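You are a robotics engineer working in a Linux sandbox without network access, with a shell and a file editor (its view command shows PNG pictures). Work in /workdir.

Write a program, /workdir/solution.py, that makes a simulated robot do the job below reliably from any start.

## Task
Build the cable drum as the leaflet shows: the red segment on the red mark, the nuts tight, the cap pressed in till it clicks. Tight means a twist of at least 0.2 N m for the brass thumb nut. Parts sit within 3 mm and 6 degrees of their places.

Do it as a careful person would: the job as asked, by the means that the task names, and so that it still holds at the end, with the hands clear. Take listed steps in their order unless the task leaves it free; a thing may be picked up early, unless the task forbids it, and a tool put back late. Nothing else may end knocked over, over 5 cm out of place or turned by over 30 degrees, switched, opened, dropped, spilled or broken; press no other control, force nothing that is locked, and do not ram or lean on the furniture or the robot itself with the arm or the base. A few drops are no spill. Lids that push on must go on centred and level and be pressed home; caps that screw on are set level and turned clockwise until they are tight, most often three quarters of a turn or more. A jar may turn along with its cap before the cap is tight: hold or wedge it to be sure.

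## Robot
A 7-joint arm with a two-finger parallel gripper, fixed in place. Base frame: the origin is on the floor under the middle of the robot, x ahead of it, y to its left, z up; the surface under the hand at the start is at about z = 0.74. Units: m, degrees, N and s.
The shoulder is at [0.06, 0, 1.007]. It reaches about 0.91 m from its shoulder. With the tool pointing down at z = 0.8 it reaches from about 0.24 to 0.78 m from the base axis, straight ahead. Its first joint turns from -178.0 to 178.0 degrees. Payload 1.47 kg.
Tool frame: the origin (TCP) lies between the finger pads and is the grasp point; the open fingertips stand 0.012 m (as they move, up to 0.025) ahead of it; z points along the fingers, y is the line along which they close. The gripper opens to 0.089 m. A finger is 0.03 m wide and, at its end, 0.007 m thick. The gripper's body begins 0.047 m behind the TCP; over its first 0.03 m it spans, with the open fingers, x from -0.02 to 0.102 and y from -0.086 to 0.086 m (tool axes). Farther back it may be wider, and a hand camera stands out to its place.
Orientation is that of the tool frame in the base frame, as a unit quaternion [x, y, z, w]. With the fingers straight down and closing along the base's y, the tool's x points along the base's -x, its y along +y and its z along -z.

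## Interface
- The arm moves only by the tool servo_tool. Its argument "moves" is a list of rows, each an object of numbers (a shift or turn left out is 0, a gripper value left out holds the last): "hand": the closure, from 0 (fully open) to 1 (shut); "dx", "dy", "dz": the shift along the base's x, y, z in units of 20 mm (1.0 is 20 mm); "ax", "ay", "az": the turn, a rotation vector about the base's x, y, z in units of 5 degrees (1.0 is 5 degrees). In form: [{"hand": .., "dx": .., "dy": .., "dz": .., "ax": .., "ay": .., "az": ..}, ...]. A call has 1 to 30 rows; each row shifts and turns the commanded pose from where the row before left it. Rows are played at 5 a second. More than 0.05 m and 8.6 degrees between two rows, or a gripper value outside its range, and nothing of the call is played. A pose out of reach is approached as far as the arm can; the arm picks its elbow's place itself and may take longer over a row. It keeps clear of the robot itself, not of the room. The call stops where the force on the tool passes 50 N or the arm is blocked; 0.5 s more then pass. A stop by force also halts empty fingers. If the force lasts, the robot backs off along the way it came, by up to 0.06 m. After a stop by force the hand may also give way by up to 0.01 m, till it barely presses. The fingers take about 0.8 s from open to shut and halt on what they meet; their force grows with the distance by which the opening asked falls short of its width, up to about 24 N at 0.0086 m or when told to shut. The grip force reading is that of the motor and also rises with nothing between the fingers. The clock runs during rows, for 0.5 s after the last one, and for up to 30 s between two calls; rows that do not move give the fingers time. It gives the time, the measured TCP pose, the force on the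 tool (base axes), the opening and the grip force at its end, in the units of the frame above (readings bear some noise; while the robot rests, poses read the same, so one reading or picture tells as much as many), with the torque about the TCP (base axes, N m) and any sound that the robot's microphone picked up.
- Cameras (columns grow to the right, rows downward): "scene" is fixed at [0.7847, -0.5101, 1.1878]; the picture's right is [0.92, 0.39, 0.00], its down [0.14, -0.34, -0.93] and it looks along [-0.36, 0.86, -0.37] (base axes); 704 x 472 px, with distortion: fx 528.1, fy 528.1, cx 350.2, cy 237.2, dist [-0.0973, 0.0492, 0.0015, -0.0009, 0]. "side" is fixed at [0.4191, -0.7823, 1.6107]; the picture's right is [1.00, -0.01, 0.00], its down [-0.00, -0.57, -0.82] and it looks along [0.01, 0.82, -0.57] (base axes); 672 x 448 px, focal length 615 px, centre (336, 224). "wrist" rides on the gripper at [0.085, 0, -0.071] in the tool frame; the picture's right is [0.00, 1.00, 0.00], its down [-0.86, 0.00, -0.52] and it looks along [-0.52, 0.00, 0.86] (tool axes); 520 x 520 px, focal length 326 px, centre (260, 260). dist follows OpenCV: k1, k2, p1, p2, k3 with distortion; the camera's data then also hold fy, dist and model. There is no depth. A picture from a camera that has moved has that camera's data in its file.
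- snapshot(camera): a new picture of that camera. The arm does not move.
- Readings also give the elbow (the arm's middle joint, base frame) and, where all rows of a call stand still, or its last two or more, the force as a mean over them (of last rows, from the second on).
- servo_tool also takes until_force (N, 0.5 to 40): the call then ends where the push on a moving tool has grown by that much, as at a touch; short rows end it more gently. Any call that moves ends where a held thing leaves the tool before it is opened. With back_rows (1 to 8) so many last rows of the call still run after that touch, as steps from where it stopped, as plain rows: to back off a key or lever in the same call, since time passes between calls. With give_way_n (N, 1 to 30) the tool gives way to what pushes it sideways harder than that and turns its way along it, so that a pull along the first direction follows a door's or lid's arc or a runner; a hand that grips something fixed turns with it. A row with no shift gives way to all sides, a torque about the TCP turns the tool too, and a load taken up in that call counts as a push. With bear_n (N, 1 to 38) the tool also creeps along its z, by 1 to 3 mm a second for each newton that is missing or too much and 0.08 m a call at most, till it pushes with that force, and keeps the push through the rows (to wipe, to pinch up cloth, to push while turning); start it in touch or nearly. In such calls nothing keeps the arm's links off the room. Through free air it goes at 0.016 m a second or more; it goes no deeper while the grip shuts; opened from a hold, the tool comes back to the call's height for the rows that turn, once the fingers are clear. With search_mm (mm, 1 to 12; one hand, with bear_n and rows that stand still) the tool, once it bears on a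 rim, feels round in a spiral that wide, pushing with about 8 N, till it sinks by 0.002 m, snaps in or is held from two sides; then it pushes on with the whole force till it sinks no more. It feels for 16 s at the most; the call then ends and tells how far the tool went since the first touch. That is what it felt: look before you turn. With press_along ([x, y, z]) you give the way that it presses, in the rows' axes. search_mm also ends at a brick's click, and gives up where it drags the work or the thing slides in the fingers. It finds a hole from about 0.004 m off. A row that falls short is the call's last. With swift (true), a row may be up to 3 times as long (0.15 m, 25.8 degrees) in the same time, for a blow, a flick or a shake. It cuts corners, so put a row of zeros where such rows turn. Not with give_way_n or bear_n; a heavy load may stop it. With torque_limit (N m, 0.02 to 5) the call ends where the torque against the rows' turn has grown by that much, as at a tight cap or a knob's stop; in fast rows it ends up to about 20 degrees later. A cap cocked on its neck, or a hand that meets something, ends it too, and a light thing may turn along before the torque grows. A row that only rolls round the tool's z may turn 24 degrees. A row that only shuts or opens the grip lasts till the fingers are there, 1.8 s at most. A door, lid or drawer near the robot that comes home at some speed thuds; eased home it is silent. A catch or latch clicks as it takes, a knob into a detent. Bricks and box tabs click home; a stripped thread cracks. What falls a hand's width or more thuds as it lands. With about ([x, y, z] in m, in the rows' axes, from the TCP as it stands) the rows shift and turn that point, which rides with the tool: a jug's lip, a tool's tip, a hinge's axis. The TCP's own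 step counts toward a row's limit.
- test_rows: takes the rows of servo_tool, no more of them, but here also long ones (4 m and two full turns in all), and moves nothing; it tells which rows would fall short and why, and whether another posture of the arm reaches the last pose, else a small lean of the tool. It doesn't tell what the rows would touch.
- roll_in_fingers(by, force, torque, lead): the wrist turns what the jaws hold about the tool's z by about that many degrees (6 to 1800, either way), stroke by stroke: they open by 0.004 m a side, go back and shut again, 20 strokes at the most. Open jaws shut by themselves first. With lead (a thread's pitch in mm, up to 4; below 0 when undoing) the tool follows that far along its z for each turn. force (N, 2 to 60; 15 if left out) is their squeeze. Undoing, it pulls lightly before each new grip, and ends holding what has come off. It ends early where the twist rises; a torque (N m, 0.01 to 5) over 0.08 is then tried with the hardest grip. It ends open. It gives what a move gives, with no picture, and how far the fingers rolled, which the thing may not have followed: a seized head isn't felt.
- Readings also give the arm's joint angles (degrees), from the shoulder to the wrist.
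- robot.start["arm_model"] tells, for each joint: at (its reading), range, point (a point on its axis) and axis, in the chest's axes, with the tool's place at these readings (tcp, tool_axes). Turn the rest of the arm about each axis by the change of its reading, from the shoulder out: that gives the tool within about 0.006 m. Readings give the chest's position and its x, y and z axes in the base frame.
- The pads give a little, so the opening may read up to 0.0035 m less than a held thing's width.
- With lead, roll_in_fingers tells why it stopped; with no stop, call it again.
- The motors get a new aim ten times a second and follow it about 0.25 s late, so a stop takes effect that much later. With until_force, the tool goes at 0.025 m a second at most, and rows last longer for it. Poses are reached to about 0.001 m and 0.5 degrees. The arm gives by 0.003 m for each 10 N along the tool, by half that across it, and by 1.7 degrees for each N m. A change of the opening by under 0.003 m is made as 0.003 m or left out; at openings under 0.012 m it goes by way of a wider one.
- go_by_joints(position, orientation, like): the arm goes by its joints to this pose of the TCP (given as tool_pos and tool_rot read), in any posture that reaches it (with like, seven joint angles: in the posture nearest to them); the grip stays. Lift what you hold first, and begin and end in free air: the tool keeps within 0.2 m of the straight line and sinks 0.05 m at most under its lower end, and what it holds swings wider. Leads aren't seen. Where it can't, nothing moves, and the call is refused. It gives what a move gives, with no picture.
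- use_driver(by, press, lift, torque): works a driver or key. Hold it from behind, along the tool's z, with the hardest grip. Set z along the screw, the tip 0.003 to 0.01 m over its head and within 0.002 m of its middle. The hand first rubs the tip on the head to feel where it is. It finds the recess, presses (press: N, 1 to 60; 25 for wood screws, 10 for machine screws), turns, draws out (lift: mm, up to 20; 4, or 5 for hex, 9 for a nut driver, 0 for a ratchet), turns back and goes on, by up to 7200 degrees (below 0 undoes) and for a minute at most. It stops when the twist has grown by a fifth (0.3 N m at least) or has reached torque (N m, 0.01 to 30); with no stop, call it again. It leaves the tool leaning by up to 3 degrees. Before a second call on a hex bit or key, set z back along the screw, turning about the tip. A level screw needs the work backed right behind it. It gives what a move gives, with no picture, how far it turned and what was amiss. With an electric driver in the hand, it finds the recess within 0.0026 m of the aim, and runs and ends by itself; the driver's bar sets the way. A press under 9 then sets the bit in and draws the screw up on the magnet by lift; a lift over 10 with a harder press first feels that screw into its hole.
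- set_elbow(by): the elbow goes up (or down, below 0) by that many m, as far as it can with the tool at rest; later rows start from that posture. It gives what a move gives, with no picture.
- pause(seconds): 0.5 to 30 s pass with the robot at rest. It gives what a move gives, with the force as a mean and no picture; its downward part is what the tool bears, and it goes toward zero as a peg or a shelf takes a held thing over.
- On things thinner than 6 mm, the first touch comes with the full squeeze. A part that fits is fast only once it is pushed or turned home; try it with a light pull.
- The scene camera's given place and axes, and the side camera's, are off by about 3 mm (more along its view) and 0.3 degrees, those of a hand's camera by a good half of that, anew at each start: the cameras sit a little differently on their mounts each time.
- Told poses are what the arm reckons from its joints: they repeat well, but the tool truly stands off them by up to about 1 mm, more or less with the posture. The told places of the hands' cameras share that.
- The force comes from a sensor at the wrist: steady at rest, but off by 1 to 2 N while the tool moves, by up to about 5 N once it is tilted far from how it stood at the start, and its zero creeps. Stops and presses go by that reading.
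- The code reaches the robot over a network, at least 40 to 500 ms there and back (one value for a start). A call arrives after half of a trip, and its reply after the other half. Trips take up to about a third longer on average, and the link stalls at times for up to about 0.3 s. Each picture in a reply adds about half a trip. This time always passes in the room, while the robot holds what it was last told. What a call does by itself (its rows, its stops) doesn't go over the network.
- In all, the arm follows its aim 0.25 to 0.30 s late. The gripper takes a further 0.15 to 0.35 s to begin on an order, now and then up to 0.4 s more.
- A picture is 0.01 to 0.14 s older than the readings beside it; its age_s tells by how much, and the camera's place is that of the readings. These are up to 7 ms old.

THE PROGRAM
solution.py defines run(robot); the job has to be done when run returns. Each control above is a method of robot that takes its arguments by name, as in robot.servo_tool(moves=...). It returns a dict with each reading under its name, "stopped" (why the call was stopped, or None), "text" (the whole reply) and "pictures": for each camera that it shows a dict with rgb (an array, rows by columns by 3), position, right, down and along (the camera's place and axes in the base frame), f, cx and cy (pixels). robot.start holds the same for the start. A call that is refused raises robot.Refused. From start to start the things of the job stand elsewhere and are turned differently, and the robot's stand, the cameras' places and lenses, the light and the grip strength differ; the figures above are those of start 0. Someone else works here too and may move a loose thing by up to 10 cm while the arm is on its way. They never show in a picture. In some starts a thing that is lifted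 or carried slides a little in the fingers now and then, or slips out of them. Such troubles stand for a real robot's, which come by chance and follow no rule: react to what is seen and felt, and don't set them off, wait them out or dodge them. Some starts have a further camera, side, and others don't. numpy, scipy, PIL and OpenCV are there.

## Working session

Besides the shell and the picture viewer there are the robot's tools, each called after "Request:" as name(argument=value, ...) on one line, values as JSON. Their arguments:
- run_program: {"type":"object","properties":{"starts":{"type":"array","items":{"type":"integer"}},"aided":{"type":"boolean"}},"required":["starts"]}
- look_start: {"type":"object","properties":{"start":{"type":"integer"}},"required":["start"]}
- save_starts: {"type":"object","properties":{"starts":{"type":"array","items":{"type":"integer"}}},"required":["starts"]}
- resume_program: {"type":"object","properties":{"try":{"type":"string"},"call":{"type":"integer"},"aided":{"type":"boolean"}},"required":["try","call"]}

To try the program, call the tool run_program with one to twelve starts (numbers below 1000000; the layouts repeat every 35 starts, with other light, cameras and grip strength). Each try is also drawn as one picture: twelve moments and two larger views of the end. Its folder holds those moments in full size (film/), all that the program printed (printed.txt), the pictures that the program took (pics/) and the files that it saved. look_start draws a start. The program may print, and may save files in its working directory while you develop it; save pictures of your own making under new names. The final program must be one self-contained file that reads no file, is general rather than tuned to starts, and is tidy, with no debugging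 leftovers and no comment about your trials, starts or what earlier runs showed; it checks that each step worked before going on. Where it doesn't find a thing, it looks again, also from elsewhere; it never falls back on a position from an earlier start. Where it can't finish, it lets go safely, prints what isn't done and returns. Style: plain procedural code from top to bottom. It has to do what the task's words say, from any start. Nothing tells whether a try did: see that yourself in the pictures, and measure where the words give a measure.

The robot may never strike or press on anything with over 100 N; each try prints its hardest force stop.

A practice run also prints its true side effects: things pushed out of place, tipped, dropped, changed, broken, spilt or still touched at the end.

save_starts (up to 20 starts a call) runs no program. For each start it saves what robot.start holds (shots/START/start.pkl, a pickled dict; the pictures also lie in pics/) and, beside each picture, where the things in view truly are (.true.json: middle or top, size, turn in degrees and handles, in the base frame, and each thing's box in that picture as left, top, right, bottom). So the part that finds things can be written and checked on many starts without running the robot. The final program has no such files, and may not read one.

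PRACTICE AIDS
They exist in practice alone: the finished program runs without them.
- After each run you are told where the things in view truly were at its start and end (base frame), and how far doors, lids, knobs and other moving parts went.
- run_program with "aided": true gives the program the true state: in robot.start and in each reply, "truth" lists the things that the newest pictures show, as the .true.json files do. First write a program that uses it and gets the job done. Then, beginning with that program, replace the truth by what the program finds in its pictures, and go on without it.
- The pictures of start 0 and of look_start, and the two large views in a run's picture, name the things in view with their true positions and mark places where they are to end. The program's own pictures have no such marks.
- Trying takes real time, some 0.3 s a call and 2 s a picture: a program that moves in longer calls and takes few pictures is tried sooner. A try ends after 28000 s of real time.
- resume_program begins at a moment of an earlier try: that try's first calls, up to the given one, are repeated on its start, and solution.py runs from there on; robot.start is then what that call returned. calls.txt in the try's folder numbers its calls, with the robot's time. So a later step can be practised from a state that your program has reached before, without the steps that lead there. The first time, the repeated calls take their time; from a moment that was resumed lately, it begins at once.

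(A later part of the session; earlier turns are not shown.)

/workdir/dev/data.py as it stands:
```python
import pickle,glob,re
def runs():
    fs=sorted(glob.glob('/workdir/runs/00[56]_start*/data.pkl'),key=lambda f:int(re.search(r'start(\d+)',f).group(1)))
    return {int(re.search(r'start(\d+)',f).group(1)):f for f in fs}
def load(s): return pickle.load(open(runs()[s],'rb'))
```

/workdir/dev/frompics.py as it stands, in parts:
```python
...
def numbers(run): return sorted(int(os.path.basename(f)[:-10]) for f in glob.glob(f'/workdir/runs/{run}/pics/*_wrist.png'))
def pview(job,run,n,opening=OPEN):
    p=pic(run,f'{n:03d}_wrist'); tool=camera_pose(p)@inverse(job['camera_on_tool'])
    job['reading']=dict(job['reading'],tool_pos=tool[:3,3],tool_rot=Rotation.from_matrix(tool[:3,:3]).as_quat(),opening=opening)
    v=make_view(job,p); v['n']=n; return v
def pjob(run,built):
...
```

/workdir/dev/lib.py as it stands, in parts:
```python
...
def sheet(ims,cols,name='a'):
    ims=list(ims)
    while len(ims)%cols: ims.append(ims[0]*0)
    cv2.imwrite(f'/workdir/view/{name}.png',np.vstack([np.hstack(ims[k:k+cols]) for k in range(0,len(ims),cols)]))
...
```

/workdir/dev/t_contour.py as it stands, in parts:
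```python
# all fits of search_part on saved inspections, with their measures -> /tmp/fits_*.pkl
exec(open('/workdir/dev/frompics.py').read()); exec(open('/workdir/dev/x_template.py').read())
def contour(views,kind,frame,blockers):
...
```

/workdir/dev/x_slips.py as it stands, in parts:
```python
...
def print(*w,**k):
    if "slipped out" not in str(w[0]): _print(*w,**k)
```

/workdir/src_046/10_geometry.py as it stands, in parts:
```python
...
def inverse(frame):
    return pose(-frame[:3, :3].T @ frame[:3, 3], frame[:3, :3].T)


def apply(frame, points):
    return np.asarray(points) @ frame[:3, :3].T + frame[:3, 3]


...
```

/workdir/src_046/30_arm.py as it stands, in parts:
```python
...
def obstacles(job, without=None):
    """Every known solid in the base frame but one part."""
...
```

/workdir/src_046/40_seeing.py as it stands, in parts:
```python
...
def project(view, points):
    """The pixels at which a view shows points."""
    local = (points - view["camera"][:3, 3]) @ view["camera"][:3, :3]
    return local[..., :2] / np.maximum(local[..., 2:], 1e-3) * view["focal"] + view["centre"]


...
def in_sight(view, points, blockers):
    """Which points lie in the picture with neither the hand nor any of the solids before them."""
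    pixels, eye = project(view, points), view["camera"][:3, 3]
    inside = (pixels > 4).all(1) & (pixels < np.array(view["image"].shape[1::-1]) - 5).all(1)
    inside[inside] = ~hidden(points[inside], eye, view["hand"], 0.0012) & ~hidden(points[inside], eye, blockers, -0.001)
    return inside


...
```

```bash
cd /workdir && cat src/80_job.py
```

```text
# ---------------------------------------------------------------- building

# The leaflet's steps in their order, each with the pose of its part in the kit frame.
SEATS = ([("red", pose(polar(RIM_RADIUS, RED_SLOT, RIM_TOP - 0.012), about(Z, RED_SLOT - 90)))]
         + [("white", pose(polar(RIM_RADIUS, slot, RIM_TOP - 0.012), about(Z, slot - 90))) for slot in WHITE_SLOTS]
         + [("sleeve", pose(stud + Z * (RIM_TOP - 0.012))) for stud in STUDS] + [("cheek", pose(Z * CHEEK_TOP))]
         + [("nut", pose(stud + Z * (CHEEK_TOP + 0.008))) for stud in STUDS[::-1]]
         + [("pin", pose(ANCHOR + Z * (CHEEK_TOP + 0.0075))), ("cap", pose(Z * (TUBE_TOP + 0.005)))])
# How far over its seat a part meets what it goes onto, and how far over it the part may be let go.
ENTRY = {"red": 0.024, "white": 0.024, "sleeve": 0.046, "cheek": 0.0305, "nut": 0.017, "pin": 0.026, "cap": 0.01}
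STAYS_PROUD = {"sleeve": 0.028, "nut": 0.011, "pin": 0.016, "cap": 0.004}
TAPS = MM * np.array([(0, 0), (-1.2, 0), (1.2, 0), (-2.4, 0), (2.4, 0), (-0.6, 1.2), (-0.6, -1.2)])
PITCH, TIGHT, NUT_OPENING, SIDE_GIVE = 0.00125, 0.2, 0.034, 0.00015


def the_cheek(job):
    return next(part for part in job["parts"] if part["kind"] == "cheek")


def follow_drum(job):
    """Measures the drum anew, in case the board has been pushed."""
    views, covers = look_around(job, apply(job["kit"], Z * RIM_TOP), 0.24), built_solids(job)
    if not views:
        return
    frame = fit(views, HUB, job["kit"], covers, (14, 10, 7, 5, 3, 2), (0.01, 0.01, 1e-5, 1e-5, 1e-5, 0.1))
    log(" drum", mm(difference(frame, job["kit"])), edge_quality(views, HUB, frame, covers), edge_quality(views, HUB, job["kit"], covers))  #D
    if edge_quality(views, HUB, frame, covers) > edge_quality(views, HUB, job["kit"], covers) + 0.1:
        for part in job["parts"]:
            part["pose"] = frame @ inverse(job["kit"]) @ part["pose"] if part["built"] else part["pose"]
        job["kit"] = frame


def anchor_seat(job, seat):
    """The pin's seat, midway between the segment's hole and that of the cheek, which turns a little with the nuts."""
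    cheek, views = the_cheek(job), look_around(job, seat[:3, 3], 0.16)
    if views:
        slack = (0.002, 0.002, 0.0002, 1e-4, 1e-4, 0.03)
        cheek["pose"] = fit(views, MODELS["cheek"], cheek["pose"], obstacles(job, cheek), (6, 4, 3, 2), slack)
    log("anchor", where(job, cheek["pose"]), mm((apply(cheek["pose"], ANCHOR) - seat[:3, 3]) @ job["kit"][:3, :3]))  #D
    return shifted(seat, (apply(cheek["pose"], ANCHOR) - seat[:3, 3]) * [0.5, 0.5, 0])


def sighted(job, view, target):
    """The target as this view of the drum shows it, which takes out the arm's own error at this posture."""
    own = the_cheek(job) if job["held"]["kind"] == "pin" else None
    shape, frame = (MODELS["cheek"], own["pose"]) if own else (HUB, job["kit"])
    covers = built_solids(job, own) + placed(MODELS[job["held"]["kind"]]["solids"], view["tool"] @ job["grip"])
    return fit([view], shape, frame, covers, (4, 3, 2), (0.0003, 0.0003, 0.00005, 1e-4, 1e-4, 0.001)) @ inverse(frame) @ target


def tap_in(job, goal, taps, allowed):
    """Lowers the tool to a goal, and a little aside of it each time the part lands on a rim; tells whether it got down."""
    side, top = unit(goal[:3, 1] * [1, 1, 0]), tool_pose(job)[2, 3] - goal[2, 3]
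    for ahead, aside in taps:
        aim = shifted(goal, np.cross(Z, side) * ahead + side * aside)
        glide(job, shifted(aim, Z * top), 0.004, 0)
        follow(job, [shifted(aim, Z * height) for height in np.linspace(top, -0.002, int(top / 0.0025) + 3)], 1, until_force=8)
        height = tool_pose(job)[2, 3] - goal[2, 3]
        log("  lowered", mm(difference(tool_pose(job), goal)), job["reading"]["wrist_force"])  #D
        if has_dropped(job) or height < allowed:
            return not has_dropped(job)
        top = min(top, height + 0.004)
    return False


def lower_in(job, seat, target, view):
    """Lowers the held part onto its pins, stud or hole, aiming anew when it does not go in; tells whether it went in."""
    allowed, start = max(0.003, STAYS_PROUD.get(job["held"]["kind"], 0) - (target - seat)[2, 3]), tool_pose(job)[2, 3]
    for attempt, count in enumerate((1, 3, len(TAPS), len(TAPS))):
        goal = tool_for(job, sighted(job, view, target))
        if tap_in(job, goal, TAPS[:count], allowed):
            return True
        if has_dropped(job):
            break
        glide(job, shifted(goal, Z * (start - goal[2, 3])), 0.006)
        view = take_view(job)
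        if has_dropped(job) or not measure_grip(job, view, slid=attempt == 2):
            break
    return False


def shows_seated(job, views, part, seat):
    """Whether the views show a part in its seat."""
    if not views:
        return False
    shape, blockers = MODELS[part["kind"]], obstacles(job, part)
    frame = fit(views, shape, seat, blockers, (4, 3, 2), (0.001, 0.001, 0.0003, 0.005, 0.005, 0.01))
    score = edge_quality(views, shape, frame, blockers)
    log("  seated", [view["n"] for view in views], round(score, 2), mm(difference(frame, seat)), off(part["kind"], seat))  #D
    return score > 0.3 and norm((frame - seat)[:3, 3]) < 0.002


def seat_goals(kind, seat):
    """The seat, and places part of the way down from which a sleeve, the pin, or a segment held leaning drops home."""
    if kind in SEGMENTS:
        pivot = np.array((0, -0.004, -0.012))
        return [(seat, 0)] + [(seat @ pose(pivot + Z * 0.007, about(X, lean)) @ pose(-pivot), 1 + lean ** 2 / 12)
                              for lean in (0, 2, 4, 6)]
    heights = {"sleeve": (0, 0.012, 0.024), "pin": (0, 0.006, 0.012)}.get(kind, (0,))
    spins = range(0, 360, 15) if kind in ROUND else (0,)
    return [(seat @ pose(Z * height, about(Z, spin)), height * 50) for height in heights for spin in spins]


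def upright_at(job, fingertips, opening):
    """The tool pose that points straight down, turned as it is now, with the fingertips at a point."""
    axes = tool_pose(job)[:3, :3]
    return pose(fingertips + Z * fingertip(opening), swing(axes[:, 2], -Z) @ axes)


def roll_rows(degrees):
    """Rows that roll the upright tool clockwise and down along the thread, or back if the angle is below 0."""
    count = int(abs(degrees) / 23) + 1
    return [{"az": -degrees / count / 5, "dz": -max(degrees, 0) / count / 360 * PITCH / 0.02}] * count


def wind_back(job, fingertips, degrees):
    """Opens the fingers round the nut, centres them on it once the arm is free of load, and rolls the wrist back."""
    set_hand(job, NUT_OPENING)
    centring = rows_along(tool_pose(job), sweep(tool_pose(job), upright_at(job, fingertips, 0.0254), 0.004))
    command(job, "servo_tool", moves=centring + roll_rows(-degrees) + [{}])


def twist_felt(job, fingertips):
    """Turns the nut on in small steps with the hardest grip; gives the greatest twist that the wrist felt."""
    wind_back(job, fingertips, 40)
    zero, twist = np.mean([command(job, "pause", seconds=0.5)["torque"][2] for _ in range(3)]), 0
    set_hand(job, 0)
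    for _ in range(13):
        twist = max(twist, command(job, "servo_tool", moves=roll_rows(3))["torque"][2] - zero)
        if twist > 1.2 * TIGHT:
            break
    log("  twist", round(twist, 2), job["reading"]["grasp_force"])  #D
    return twist


def tighten(job, seat):
    """Runs a nut down its stud stroke by stroke, following its sideways pull, and twists it fast; tells whether it is tight."""
    fingertips, twists = np.r_[(tool_pose(job) @ job["grip"])[:2, 3], seat[2, 3] + 0.0022], []
    for stroke in range(17):
        wind_back(job, fingertips, max(job["reading"]["joint angles"][6] + 135, 0))
        reply = command(job, "servo_tool", moves=[{"hand": 1}] + roll_rows(270), torque_limit=0.12)
        fingertips[:2] += 0.6 * SIDE_GIVE * np.array(reply["wrist_force"][:2])
        if reply["stopped"] or stroke > 9:
            twists.append(twist_felt(job, fingertips))
            if max(twists) > (1.2 if len(twists) < 4 else 1.04) * TIGHT:
                print(f"The nut is tight at {max(twists):.2f} N m.")
                return True
    return False


def press_down(job, point):
    """Pushes with the shut fingertips down to a point, as far as a gentle force takes them."""
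    set_hand(job, 0)
    goal = upright_at(job, point, 0)
    if travel(job, shifted(goal, Z * 0.03)):
        glide(job, goal, 0.002, until_force=10)
        glide(job, shifted(goal, Z * 0.04), 0.008)
    set_hand(job, 0.05)


def press_cap(job, seat):
    """Presses the cap with the shut fingertips, harder each time, until it clicks; tells whether it did."""
    set_hand(job, 0)
    top = upright_at(job, seat[:3, 3] + Z * 0.005, 0)
    for options in ({"bear_n": 25}, {"bear_n": 38, "give_way_n": 4}, {"bear_n": 38}):
        glide(job, shifted(top, Z * 0.008), 0.008)
        glide(job, top, 0.003, until_force=4)
        command(job, "servo_tool", moves=[{}] * 15, **options)
        if job["clicked"]:
            break
    else:
        glide(job, shifted(top, -Z * 0.01), 0.002, 0, until_force=8)
    glide(job, shifted(top, Z * 0.04), 0.008)
    set_hand(job, 0.05)
    return job["clicked"]


def is_seated(job, part, seat):
    """Whether a part is seen in its seat, from where the hand is or else on a closer look."""
    return shows_seated(job, [take_view(job)], part, seat) or shows_seated(job, look_around(job, seat[:3, 3], 0.16), part, seat)


def build_in(job, seat):
    """Carries the held part to its seat and puts it home; tells whether it is there."""
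    part, kind = job["held"], job["held"]["kind"]
    job["clicked"] = False
    target, view = carry(job, seat_goals(kind, seat), seat[2, 3] + ENTRY[kind] + 0.005, exact=True)
    if target is None or not lower_in(job, seat, target, view):
        return False
    width = job["reading"]["opening"]
    fast = kind == "nut" and tighten(job, seat)
    let_go(job, width)
    fast = fast or (kind == "cap" and press_cap(job, seat))
    seated = is_seated(job, part, seat)
    if not seated and kind in (*SEGMENTS, "pin"):
        press_down(job, seat[:3, 3] + Z * MODELS[kind]["edges"][:, 2].max())
        seated = is_seated(job, part, seat)
    if fast or seated:
        part["pose"], part["built"] = seat, True
    if fast and not seated:
        job["amiss"].append(f"the {NAMES[kind]} is fast but was not seen in its seat")
    if seated and not fast and kind in ("nut", "cap"):
        job["amiss"].append(f"the {NAMES[kind]} " + ("is not tight" if kind == "nut" else "has not clicked"))
    return part["built"]


def fitting_holds(kind):
    """The holds with which a part can be built in; those that bring the camera too low to see the seat cost more."""
    holds = [hold for hold in HOLDS[kind] if hold["tilt"] == 0 or kind not in ("nut", "cap")]
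    return [dict(hold, cost=hold["cost"] + max(-hold["tilt"], 0) / 24) for hold in holds
            if abs(hold["tool"][2, 1]) < 0.1 and hold["width"] > 0.01 and np.allclose(hold["tip"], np.eye(4))]


def next_part(job, kind):
    """The loose part of a kind to try next: first one that lies on the drum, else the least tried; None if none is found."""
    for look_again in (False, True, True):
        if look_again:
            take_stock(job)
        loose = [part for part in job["parts"] if part["kind"] == kind and not part["built"]]
        if loose:
            return min(loose, key=lambda part: part["tries"] - 3 * (norm((part["pose"] - job["kit"])[:2, 3]) < 0.105))
    return None


def do_step(job, kind, place):
    """Builds in one part of a kind at its place in the kit; tells whether that worked."""
    for _ in range(16):
        seat = anchor_seat(job, job["kit"] @ place) if kind == "pin" else job["kit"] @ place
        part = next_part(job, kind)
        if part is None:
            break
        part["tries"] += 1
        if not inspect(job, part):
            continue
        plan = plan_move(job, part, seat_goals(kind, seat), fitting_holds(kind))
        log(" plan", plan and (round(float(plan["cost"]), 2), show_hold(plan["hold"]), where(job, plan["target"] @ plan["hold"]["tool"])))  #D
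        taken = plan is not None and take(job, part, plan)
        if taken and build_in(job, seat):
            return True
        if not plan and move_aside(job, part):
            part["tries"] -= 0.7
        elif not plan and not job["held"] and not part["sure"]:
            doubt(job, part)
        missed = taken and not has_dropped(job)
        empty_hand(job)
        if missed:
            print(f"The {NAMES[kind]} did not go in and was put down again.")
            follow_drum(job)
    return False


def measure_kit(job, far_views):
    """Guesses the kit's pose from far views and measures it from close by; tells whether the hub was there."""
    job["kit"], job["mount"] = guess_kit(far_views), np.eye(4)
    job["leaflet"] = job["kit"] @ LEAFLET_PLACE
    job["parts"] = [{"kind": "cheek", "pose": job["kit"] @ CHEEK_REST, "built": False, "tries": 0}]
    hub, (right, back, _) = apply(job["kit"], Z * 0.04), job["kit"][:3, :3].T
    views = look(job, hub, 0.27, Z, back)
    if not views:
        return False
    job["kit"] = fit(views, LAYOUT, job["kit"], [], (20, 14, 8, 5, 3), (0.01, 0.01, 0.001, 1e-4, 1e-4, 0.1))
    for away, wish, heading in ((0.2, right + 1.5 * Z, right), (0.17, back + 3 * Z, back), (0.2, 1.5 * Z - right, -right)):
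        views += look(job, hub, away, wish, heading)
    score = calibrate(job, views)
    log("kit", round(score, 2), job["kit"][:3, 3] * 1e3, mm(difference(job["mount"], np.eye(4))))  #D
    job["parts"][0]["pose"], job["leaflet"] = job["kit"] @ CHEEK_REST, find_leaflet(job, far_views + views)
    log("leaflet", where(job, job["leaflet"]))  #D
    measure_wood(job, views)
    return score > 0.5


def locate_kit(job):
    """Finds the kit, with further views from the hand's first place if need be; tells whether it was found."""
    views, first_place = [make_view(job, picture) for picture in job["robot"].start["pictures"].values()], tool_pose(job)
    for heading in (0, 60, 120):
        if measure_kit(job, views):
            return True
        if travel(job, pose(first_place[:3, 3], tool_rotation(heading, 40))):
            views.append(take_view(job))
    return measure_kit(job, views)


def build(job):
    """Goes through the leaflet's steps, and stops at one that fails."""
    for index, (kind, place) in enumerate(SEATS):
        if index < sum(part["built"] for part in job["parts"]): continue  #D
        log("STEP", kind, round(time.process_time()))  #D
        if not do_step(job, kind, place):
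            job["amiss"].append("still to be built in: " + ", ".join(NAMES[kind] for kind, _ in SEATS[index:]))
            return


def run(robot):
    """Finds the kit and its parts, builds the drum, and tells what is not done."""
    LOG["file"] = open("log.txt", "w")  #D
    start = robot.start
    job = {"robot": robot, "reading": start, "arm": arm_sizes(start),
           "mount": np.eye(4),  # how the wrist camera sits off its told pose
           "parts": [],  # every part found, with its kind and pose
           "held": None,  # the part in the hand; "grip" is its pose in the tool frame
           "decoys": [],  # finds that a closer look did not bear out
           "shunned": [],  # tool poses at which something went wrong
           "rounds": 0,  # how often the bench has been looked over
           "clicked": False, "slipped": False, "amiss": []}
    job["camera_on_tool"] = inverse(tool_pose(job)) @ camera_pose(start["pictures"]["wrist"])
    if not locate_kit(job):
        print("Not done: the drum's hub was not found, so nothing is built.")
        return
    take_stock(job)
    build(job)
    glide(job, raised(job, tool_pose(job), 0.2))
    print("Not done: " + "; ".join(job["amiss"]) + "." if job["amiss"] else "The drum is built.")
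```

```bash
cd /workdir && cat dev/frompics.py; echo ------; cat dev/lib.py; echo -----; sed -n '330,550p' runs/046_start520791/calls.txt | cut -c1-60 | awk '{printf "%s | ", $0} NR%4==0{print ""}'; ls runs/046_start520791/pics | tail -120 | grep png | tr '\n' ' '
```

```text
exec(open('/workdir/dev/lib.py').read())
import json
def pic(run,name):
    p=json.load(open(f'/workdir/runs/{run}/pics/{name}.json')); p['rgb']=cv2.imread(f'/workdir/runs/{run}/pics/{name}.png')[...,::-1].copy(); return p
def numbers(run): return sorted(int(os.path.basename(f)[:-10]) for f in glob.glob(f'/workdir/runs/{run}/pics/*_wrist.png'))
def pview(job,run,n,opening=OPEN):
    p=pic(run,f'{n:03d}_wrist'); tool=camera_pose(p)@inverse(job['camera_on_tool'])
    job['reading']=dict(job['reading'],tool_pos=tool[:3,3],tool_rot=Rotation.from_matrix(tool[:3,:3]).as_quat(),opening=opening)
    v=make_view(job,p); v['n']=n; return v
def pjob(run,built):
    "job of a final-build try, with so many steps built"
    st=pickle.load(open('/workdir/shots/0/start.pkl','rb'))
    job=dict(robot=None,reading=st,arm=arm_sizes(st),parts=[],held=None,mount=np.eye(4),decoys=[],shunned=[],rounds=1,clicked=False,slipped=False,amiss=[],unfound=0)
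    job['camera_on_tool']=inverse(tool_pose(job))@camera_pose(st['pictures']['wrist'])
    far=[pview(job,run,0)]+[make_view(job,pic(run,os.path.basename(f)[:-4])) for f in glob.glob(f'/workdir/runs/{run}/pics/000_s*.png')]
    job['kit']=guess_kit(far); job['leaflet']=job['kit']@LEAFLET_PLACE
    V=[pview(job,run,n) for n in numbers(run)[1:5]]
    job['kit']=fit(V[:1],LAYOUT,job['kit'],[],(20,14,8,5,3),(0.01,0.01,0.001,1e-4,1e-4,0.1))
    print('calib',calibrate(job,V),job['kit'][:3,3])
    job['parts']=[dict(kind='cheek',pose=job['kit']@CHEEK_REST,built=False,tries=0)]; job['leaflet']=find_leaflet(job,far+V); measure_wood(job,V)
    job['parts']=[dict(kind=k,pose=job['kit']@p,built=True,tries=1) for k,p in SEATS[:built]]
    return job
------
import glob,sys,os,pickle,time
sys.path.insert(0,'/workdir/dev')
for _f in sorted(glob.glob('/workdir/'+os.environ.get('SRC','src')+'/*.py')): exec(compile(open(_f).read(),_f,'exec'))
import data as DATA
np.set_printoptions(precision=3,suppress=True,linewidth=200)
B45=about(Z,-45)
KIND={'red rim segment':'red','white rim segment':'white','spacer sleeve':'sleeve','brass thumb nut':'nut','anchor pin':'pin','shaft cap':'cap','top drum cheek':'cheek'}
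def things(t): return t['things'] if isinstance(t,dict) else t
def offline(s):
    "job and views from collected data"
    D=DATA.load(s); st=pickle.load(open(f'/workdir/shots/{s}/start.pkl','rb'))
    job=dict(robot=None,reading=st,arm=arm_sizes(st),parts=[],held=None,mount=np.eye(4))
    job['camera_on_tool']=inverse(tool_pose(job))@camera_pose(st['pictures']['wrist'])
    from truth import truth
    ch=[t for t in truth(s) if t['name']=='top drum cheek'][0]
    job['kit']=pose(np.r_[ch['centre'][:2],.7533]-B45@[.255,0,0],B45)
    V=[]; job['leaflet']=job['kit']@LEAFLET_PLACE
    for d in D:
        job['reading']=d['reading']; v=make_view(job,d['pic']); v['tag']=d['tag']; v['truth']=things(d['truth']); V.append(v)
    return job,V,st
def draw(view,items,margin=25,size=300,blockers=[]):
    "crop around the models, edges drawn"
    P=[project(view,seen_edges(view,sh,fr,blockers)[0]) for sh,fr in items]
    c=project(view,np.array([fr[:3,3] for _,fr in items])); A=np.vstack(P+[c]); mid=(A.min(0)+A.max(0))/2; half=(A.max(0)-A.min(0)).max()/2+margin; k=size/(2*half)
    M=np.array([[k,0,size/2-k*mid[0]],[0,k,size/2-k*mid[1]]]); im=cv2.warpAffine(view['image'][...,::-1].astype(np.uint8),M,(size,size),flags=cv2.INTER_CUBIC)
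    for p in np.vstack(P): 
        q=np.round(M@[*p,1]).astype(int)
        if (q>0).all() and (q<size-1).all(): im[q[1]-(size>250):q[1]+1,q[0]-(size>250):q[0]+1]=(0,255,0)
    return im
def sheet(ims,cols,name='a'):
    ims=list(ims)
    while len(ims)%cols: ims.append(ims[0]*0)
    cv2.imwrite(f'/workdir/view/{name}.png',np.vstack([np.hstack(ims[k:k+cols]) for k in range(0,len(ims),cols)]))
def saved(run):
    "views of a try: list of (job,view,truth); index n-1"
    out=[]; f=open(glob.glob(f'/workdir/runs/{run}')[0]+'/views.pkl','rb')
    while True:
        try: out.append(pickle.load(f))
        except EOFError: return out
def revive(entry):
    p,job,truth=entry; job.setdefault('leaflet',job['kit']@LEAFLET_PLACE); job.setdefault('rounds',0); job.setdefault('shunned',[]); job.setdefault('amiss',[]); job.setdefault('clicked',False); job.setdefault('slipped',False); LOG['truth']=truth; p=dict(p); p['rgb']=cv2.imdecode(p['rgb'],1); v=make_view(job,p); v['n']=0; v['truth']=truth and things(truth); return job,v
-----
330 703.7 s servo_tool | 331 705.1 s servo_tool | 332 706.5 s servo_tool | 333 707.8 s servo_tool | 
334 710.0 s servo_tool | 335 711.9 s servo_tool | 336 714.4 s servo_tool | 337 714.4 s snapshot | 
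338 720.5 s servo_tool | 339 720.6 s snapshot | 340 726.1 s servo_tool | 341 729.4 s servo_tool | 
342 729.4 s snapshot | 343 732.0 s servo_tool | 344 732.0 s snapshot | 345 742.3 s servo_tool | 
346 748.1 s servo_tool | 347 748.2 s snapshot | 348 754.3 s servo_tool | 349 755.4 s servo_tool | 
350 755.4 s snapshot | 351 766.2 s servo_tool | 352 771.0 s servo_tool | 353 771.1 s snapshot | 
354 773.8 s servo_tool | 355 775.0 s servo_tool | 356 776.5 s servo_tool | 357 777.7 s servo_tool | 
358 780.3 s servo_tool | 359 786.0 s servo_tool | 360 786.1 s snapshot | 361 788.2 s servo_tool | 
362 789.4 s servo_tool | 363 791.4 s servo_tool | 364 793.4 s servo_tool | 365 797.2 s servo_tool | 
366 797.3 s snapshot | 367 800.2 s servo_tool | 368 800.3 s snapshot | 369 803.0 s servo_tool | 
370 804.8 s servo_tool | 371 804.8 s snapshot | 372 807.3 s servo_tool | 373 808.6 s servo_tool | 
374 810.0 s servo_tool | 375 811.4 s servo_tool | 376 815.7 s servo_tool | 377 815.8 s snapshot | 
378 816.7 s servo_tool | 379 819.5 s servo_tool | 380 820.7 s servo_tool | 381 823.5 s servo_tool | 
382 827.8 s servo_tool | 383 829.0 s servo_tool | 384 832.4 s servo_tool | 385 836.3 s servo_tool | 
386 837.5 s servo_tool | 387 840.9 s servo_tool | 388 844.7 s servo_tool | 389 846.0 s servo_tool | 
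390 849.4 s servo_tool | 391 853.8 s servo_tool | 392 855.1 s servo_tool | 393 858.5 s servo_tool | 
394 862.7 s servo_tool | 395 864.0 s servo_tool | 396 867.4 s servo_tool | 397 871.2 s servo_tool | 
398 872.6 s servo_tool | 399 876.0 s servo_tool | 400 880.0 s servo_tool | 401 881.5 s servo_tool | 
402 884.9 s servo_tool | 403 889.3 s servo_tool | 404 890.5 s servo_tool | 405 893.9 s servo_tool | 
406 895.5 s servo_tool | 407 896.8 s servo_tool | 408 898.2 s servo_tool | 409 899.3 s pause | 
410 900.3 s pause | 411 901.4 s pause | 412 902.9 s servo_tool | 413 903.7 s servo_tool | 
414 904.5 s servo_tool | 415 905.3 s servo_tool | 416 906.2 s servo_tool | 417 907.1 s servo_tool | 
418 908.3 s servo_tool | 419 910.1 s servo_tool | 420 910.2 s snapshot | 421 911.9 s servo_tool | 
422 915.8 s servo_tool | 423 915.8 s snapshot | 424 921.5 s servo_tool | 425 921.6 s snapshot | 
426 937.2 s servo_tool | 427 942.9 s servo_tool | 428 943.0 s snapshot | 429 945.7 s servo_tool | 
430 945.7 s snapshot | 431 948.5 s servo_tool | 432 948.5 s snapshot | 433 951.0 s servo_tool | 
434 953.5 s servo_tool | 435 955.4 s go_by_joints | 436 957.8 s servo_tool | 437 957.9 s snapshot | 
438 960.6 s servo_tool | 439 960.6 s snapshot | 440 966.8 s servo_tool | 441 967.8 s servo_tool | 
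442 967.9 s snapshot | 443 970.2 s servo_tool | 444 970.3 s snapshot | 445 976.4 s servo_tool | 
446 978.1 s servo_tool | 447 978.1 s snapshot | 448 980.8 s servo_tool | 449 980.9 s snapshot | 
450 983.4 s servo_tool | 451 983.5 s snapshot | 452 988.4 s servo_tool | 453 988.5 s snapshot | 
454 994.2 s servo_tool | 455 996.9 s servo_tool | 456 997.9 s servo_tool | 457 1001.6 s go_by_joints | 
458 1005.0 s servo_tool | 459 1005.1 s snapshot | 460 1008.0 s servo_tool | 461 1008.1 s snapshot | 
462 1010.8 s servo_tool | 463 1010.8 s snapshot | 464 1013.6 s servo_tool | 465 1013.6 s snapshot | 
466 1019.2 s servo_tool | 467 1019.2 s snapshot | 468 1021.8 s servo_tool | 469 1021.8 s snapshot | 
470 1024.1 s servo_tool | 471 1024.2 s snapshot | 472 1027.9 s servo_tool | 473 1028.0 s snapshot | 
474 1030.7 s servo_tool | 475 1030.8 s snapshot | 476 1033.5 s servo_tool | 477 1033.6 s snapshot | 
478 1036.3 s servo_tool | 479 1036.4 s snapshot | 480 1064.5 s servo_tool | 481 1068.0 s servo_tool | 
482 1068.0 s snapshot | 483 1073.8 s servo_tool | 484 1073.8 s snapshot | 485 1087.8 s servo_tool | 
486 1093.3 s servo_tool | 487 1093.4 s snapshot | 488 1096.1 s servo_tool | 489 1096.1 s snapshot | 
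490 1100.3 s servo_tool | 491 1100.3 s snapshot | 492 1102.8 s servo_tool | 493 1102.9 s snapshot | 
494 1105.6 s servo_tool | 495 1105.8 s snapshot | 496 1111.9 s servo_tool | 497 1114.3 s servo_tool | 
498 1114.4 s snapshot | 499 1116.9 s servo_tool | 500 1117.0 s snapshot | 501 1119.1 s servo_tool | 
502 1119.2 s snapshot | 503 1125.3 s servo_tool | 504 1126.7 s servo_tool | 505 1126.8 s snapshot | 
506 1129.3 s servo_tool | 507 1129.4 s snapshot | 508 1134.9 s servo_tool | 509 1134.9 s snapshot | 
510 1141.0 s servo_tool | 511 1143.2 s servo_tool | 512 1143.3 s snapshot | 513 1146.2 s servo_tool | 
514 1146.3 s snapshot | 515 1149.0 s servo_tool | 516 1149.1 s snapshot | 517 1151.8 s servo_tool | 
518 1151.8 s snapshot | 519 1154.2 s servo_tool | 520 1154.2 s snapshot | 521 1156.8 s servo_tool | 
522 1156.8 s snapshot | 523 1161.8 s servo_tool | 524 1161.8 s snapshot | 525 1167.3 s servo_tool | 
526 1167.4 s snapshot | 527 1169.9 s servo_tool | 528 1172.6 s servo_tool | 529 1176.0 s go_by_joints | 
530 1179.5 s servo_tool | 531 1179.5 s snapshot | 532 1181.9 s servo_tool | 533 1181.9 s snapshot | 
534 1186.9 s servo_tool | 535 1187.1 s snapshot | 536 1210.0 s servo_tool | 537 1211.0 s servo_tool | 
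538 1211.9 s servo_tool | 539 1212.8 s servo_tool | 540 1213.8 s servo_tool | 541 1214.7 s servo_tool | 
542 1215.6 s servo_tool | 543 1216.6 s servo_tool | 544 1217.5 s servo_tool | 545 1218.4 s servo_tool | 
546 1219.4 s servo_tool | 547 1220.3 s servo_tool | 548 1221.3 s servo_tool | 549 1222.2 s servo_tool | 
550 1223.6 s servo_tool | 384_wrist.png 387_wrist.png 389_wrist.png 393_wrist.png 396_wrist.png 399_wrist.png 406_wrist.png 413_wrist.png 415_wrist.png 418_wrist.png 424_wrist.png 469_wrist.png 472_wrist.png 474_wrist.png 478_wrist.png 480_wrist.png 482_wrist.png 487_wrist.png 489_wrist.png 492_wrist.png 494_wrist.png 497_wrist.png 499_wrist.png 501_wrist.png 504_wrist.png 510_wrist.png 512_wrist.png 514_wrist.png 516_wrist.png 518_wrist.png 520_wrist.png 522_wrist.png 524_wrist.png 526_wrist.png 528_wrist.png 530_wrist.png 534_wrist.png 536_wrist.png 539_wrist.png 541_wrist.png 543_wrist.png 545_wrist.png 547_wrist.png 550_wrist.png 552_wrist.png 554_wrist.png 558_wrist.png 560_wrist.png 562_wrist.png 565_wrist.png 567_wrist.png 569_wrist.png 571_wrist.png 573_wrist.png 575_wrist.png 577_wrist.png 579_wrist.png 584_wrist.png 586_wrist.png 589_wrist.png 
```

```bash
cd /workdir && cat > /tmp/f1.py <<'E'
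exec(open('/workdir/dev/frompics.py').read())
LOG['file']=sys.stdout
run='046_start520791'
job=pjob(run,12)
nut=np.array([0.318,0.403,0.766])
print(apply(inverse(job['kit']),nut))
N=numbers(run); print(len(N),N)
ims=[]
for n in N[-75:]:
    v=pview(job,run,n)
    vis=in_sight(v,nut[None],obstacles(job))[0]
    c=apply(inverse(job['kit']),v['camera'][:3,3])
    print(n,vis,(c*1e3).round(),project(v,nut).round(),round(norm(nut-v['camera'][:3,3]),3))
    if vis:
        p=project(v,nut); k=3
        M=np.array([[k,0,100-k*p[0]],[0,k,100-k*p[1]]]); im=cv2.warpAffine(v['image'][...,::-1].astype(np.uint8),M,(200,200),flags=cv2.INTER_CUBIC)
        cv2.putText(im,str(n),(2,14),0,0.5,(255,255,255)); ims.append(im)
sheet(ims,6)
pickle.dump(job,open('/tmp/job520791.pkl','wb'))
E
python3 /tmp/f1.py; grep -c snapshot runs/046_start520791/calls.txt; head -5 runs/046_start520791/calls.txt
```

```text
calib 0.7399034372234772 [0.542 0.21  0.753]
[-0.295 -0.022  0.013]
141 [0, 3, 5, 8, 10, 14, 17, 19, 22, 24, 27, 31, 38, 40, 43, 45, 51, 57, 61, 68, 74, 78, 80, 85, 93, 99, 103, 105, 108, 115, 121, 125, 127, 130, 137, 143, 146, 149, 152, 159, 165, 168, 170, 174, 181, 186, 189, 192, 195, 203, 208, 211, 213, 217, 224, 230, 233, 235, 238, 240, 244, 251, 257, 260, 262, 265, 272, 277, 280, 282, 286, 294, 301, 304, 310, 317, 364, 367, 370, 373, 382, 384, 387, 389, 393, 396, 399, 406, 413, 415, 418, 424, 469, 472, 474, 478, 480, 482, 487, 489, 492, 494, 497, 499, 501, 504, 510, 512, 514, 516, 518, 520, 522, 524, 526, 528, 530, 534, 536, 539, 541, 543, 545, 547, 550, 552, 554, 558, 560, 562, 565, 567, 569, 571, 573, 575, 577, 579, 584, 586, 589]
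272 False [ 44.  73. 196.] [-17. 395.] 0.396
277 False [ 44.  73. 197.] [-16. 393.] 0.397
280 False [ 210. -176.  147.] [-1161.  -206.] 0.544
282 False [ 272. -236.  121.] [440. 512.] 0.616
286 False [ 211. -147.  148.] [-1349.  -255.] 0.538
294 False [-247.   84.   48.] [-230.  190.] 0.122
301 False [   1. -124.  157.] [  84. -695.] 0.344
304 True [  95. -179.  160.] [309. 440.] 0.445
310 False [ 24. -44. 141.] [-467.  230.] 0.344
317 False [ -4.  36. 187.] [-140.  292.] 0.344
364 False [-100.  -92.  210.] [ 777. -411.] 0.285
367 False [  81. -178.  149.] [ -257. -1033.] 0.429
370 True [ 143. -237.  120.] [391. 493.] 0.499
373 False [ 116. -101.  126.] [-581. -174.] 0.433
382 False [  81. -178.  279.] [ -89. -234.] 0.486
384 True [ 189. -284.  231.] [357. 421.] 0.591
387 False [ -9. -67. 234.] [202. 601.] 0.364
389 True [ 75. -89. 207.] [286. 387.] 0.423
393 False [  73. -182.  149.] [ -232. -1026.] 0.423
396 False [ 148. -222.  122.] [298. 498.] 0.498
399 False [ 106. -103.  129.] [-582. -198.] 0.425
406 True [-321.   51.  118.] [274. 291.] 0.13
413 True [-180.  -11.  158.] [159. 446.] 0.185
415 True [-95. -10. 130.] [276. 370.] 0.232
418 True [-99.  10. 141.] [230. 419.] 0.236
424 False [136.  21. 187.] [194. 504.] 0.467
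469 False [-17. -46. 210.] [ 1218. -1438.] 0.341
472 True [-301.  -23.  162.] [266. 237.] 0.149
474 True [-217.   -1.  135.] [260. 217.] 0.146
478 True [-254.   45.  242.] [143. 115.] 0.241
480 True [-417.   68.  242.] [144. 311.] 0.274
482 True [-478.  -71.  242.] [317. 375.] 0.297
487 True [-358.  -81.  242.] [340. 237.] 0.245
489 True [-518. -163.  203.] [501. 275.] 0.325
492 False [-305. -200.  242.] [  4. 284.] 0.29
494 False [-220. -172.  226.] [ 12. 603.] 0.271
497 False [ -45. -185.  242.] [ 505. -651.] 0.376
499 False [ 109. -150.  242.] [-566. -821.] 0.482
501 False [ 241. -141.  242.] [-1067. -1150.] 0.595
504 False [ 345. -169.  242.] [ -52. 1684.] 0.695
510 False [ 445. -115.  253.] [-327. 1753.] 0.783
512 False [394.  66. 252.] [  64. 1762.] 0.734
514 False [245.  17. 252.] [  64. 1310.] 0.592
516 False [ 75.  26. 253.] [177. 928.] 0.443
518 False [ -4. -20. 251.] [ -83. -471.] 0.376
520 False [-107.   45.  253.] [  48. -175.] 0.311
522 False [-187.  -45.  252.] [251. -50.] 0.263
524 True [-360.  169.  252.] [  9. 238.] 0.312
526 False [-530.  149.  252.] [ 72. 417.] 0.376
528 True [-559.   -1.  252.] [238. 441.] 0.357
530 True [-537. -186.  252.] [357. 449.] 0.377
534 True [-295.  -21.  162.] [260. 226.] 0.149
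536 True [-212.    0.  134.] [260. 226.] 0.148
539 True [-153.    2.  243.] [132. 149.] 0.271
541 True [-313.   42.  242.] [193. 371.] 0.238
543 True [-420.  -68.  249.] [383.  77.] 0.271
545 True [-251.  -51.  241.] [189. 182.] 0.234
547 False [-324. -214.  242.] [-23. 178.] 0.3
550 False [-150. -175.  225.] [516. 224.] 0.299
552 True [ -19. -229.  227.] [396.  15.] 0.405
554 False [  56. -227.  242.] [ 259. -185.] 0.467
558 False [ 191. -228.  241.] [313. 608.] 0.574
560 False [ 320. -218.  242.] [365. 661.] 0.685
562 False [ 413. -225.  242.] [-495. -155.] 0.771
565 False [ 485. -154.  252.] [-856.  410.] 0.826
567 False [434.  26. 252.] [-818.  665.] 0.768
569 False [328. -21. 253.] [-377.  -68.] 0.667
571 False [157.  -9. 252.] [-237.   29.] 0.511
573 False [  78. -100.  253.] [-81.  -9.] 0.45
575 False [-22. -19. 252.] [-43. 127.] 0.363
577 True [-71. -59. 251.] [218. 405.] 0.329
579 False [-261.  130.  251.] [ 71. 422.] 0.284
584 False [-432.  110.  253.] [264. 590.] 0.306
586 False [-445.  -15.  253.] [307. 519.] 0.282
589 False [-441. -128.  252.] [ 314. -218.] 0.299
140
1 6.0 s servo_tool
2 6.1 s snapshot
3 10.6 s servo_tool
4 10.7 s snapshot
5 14.8 s servo_tool
```

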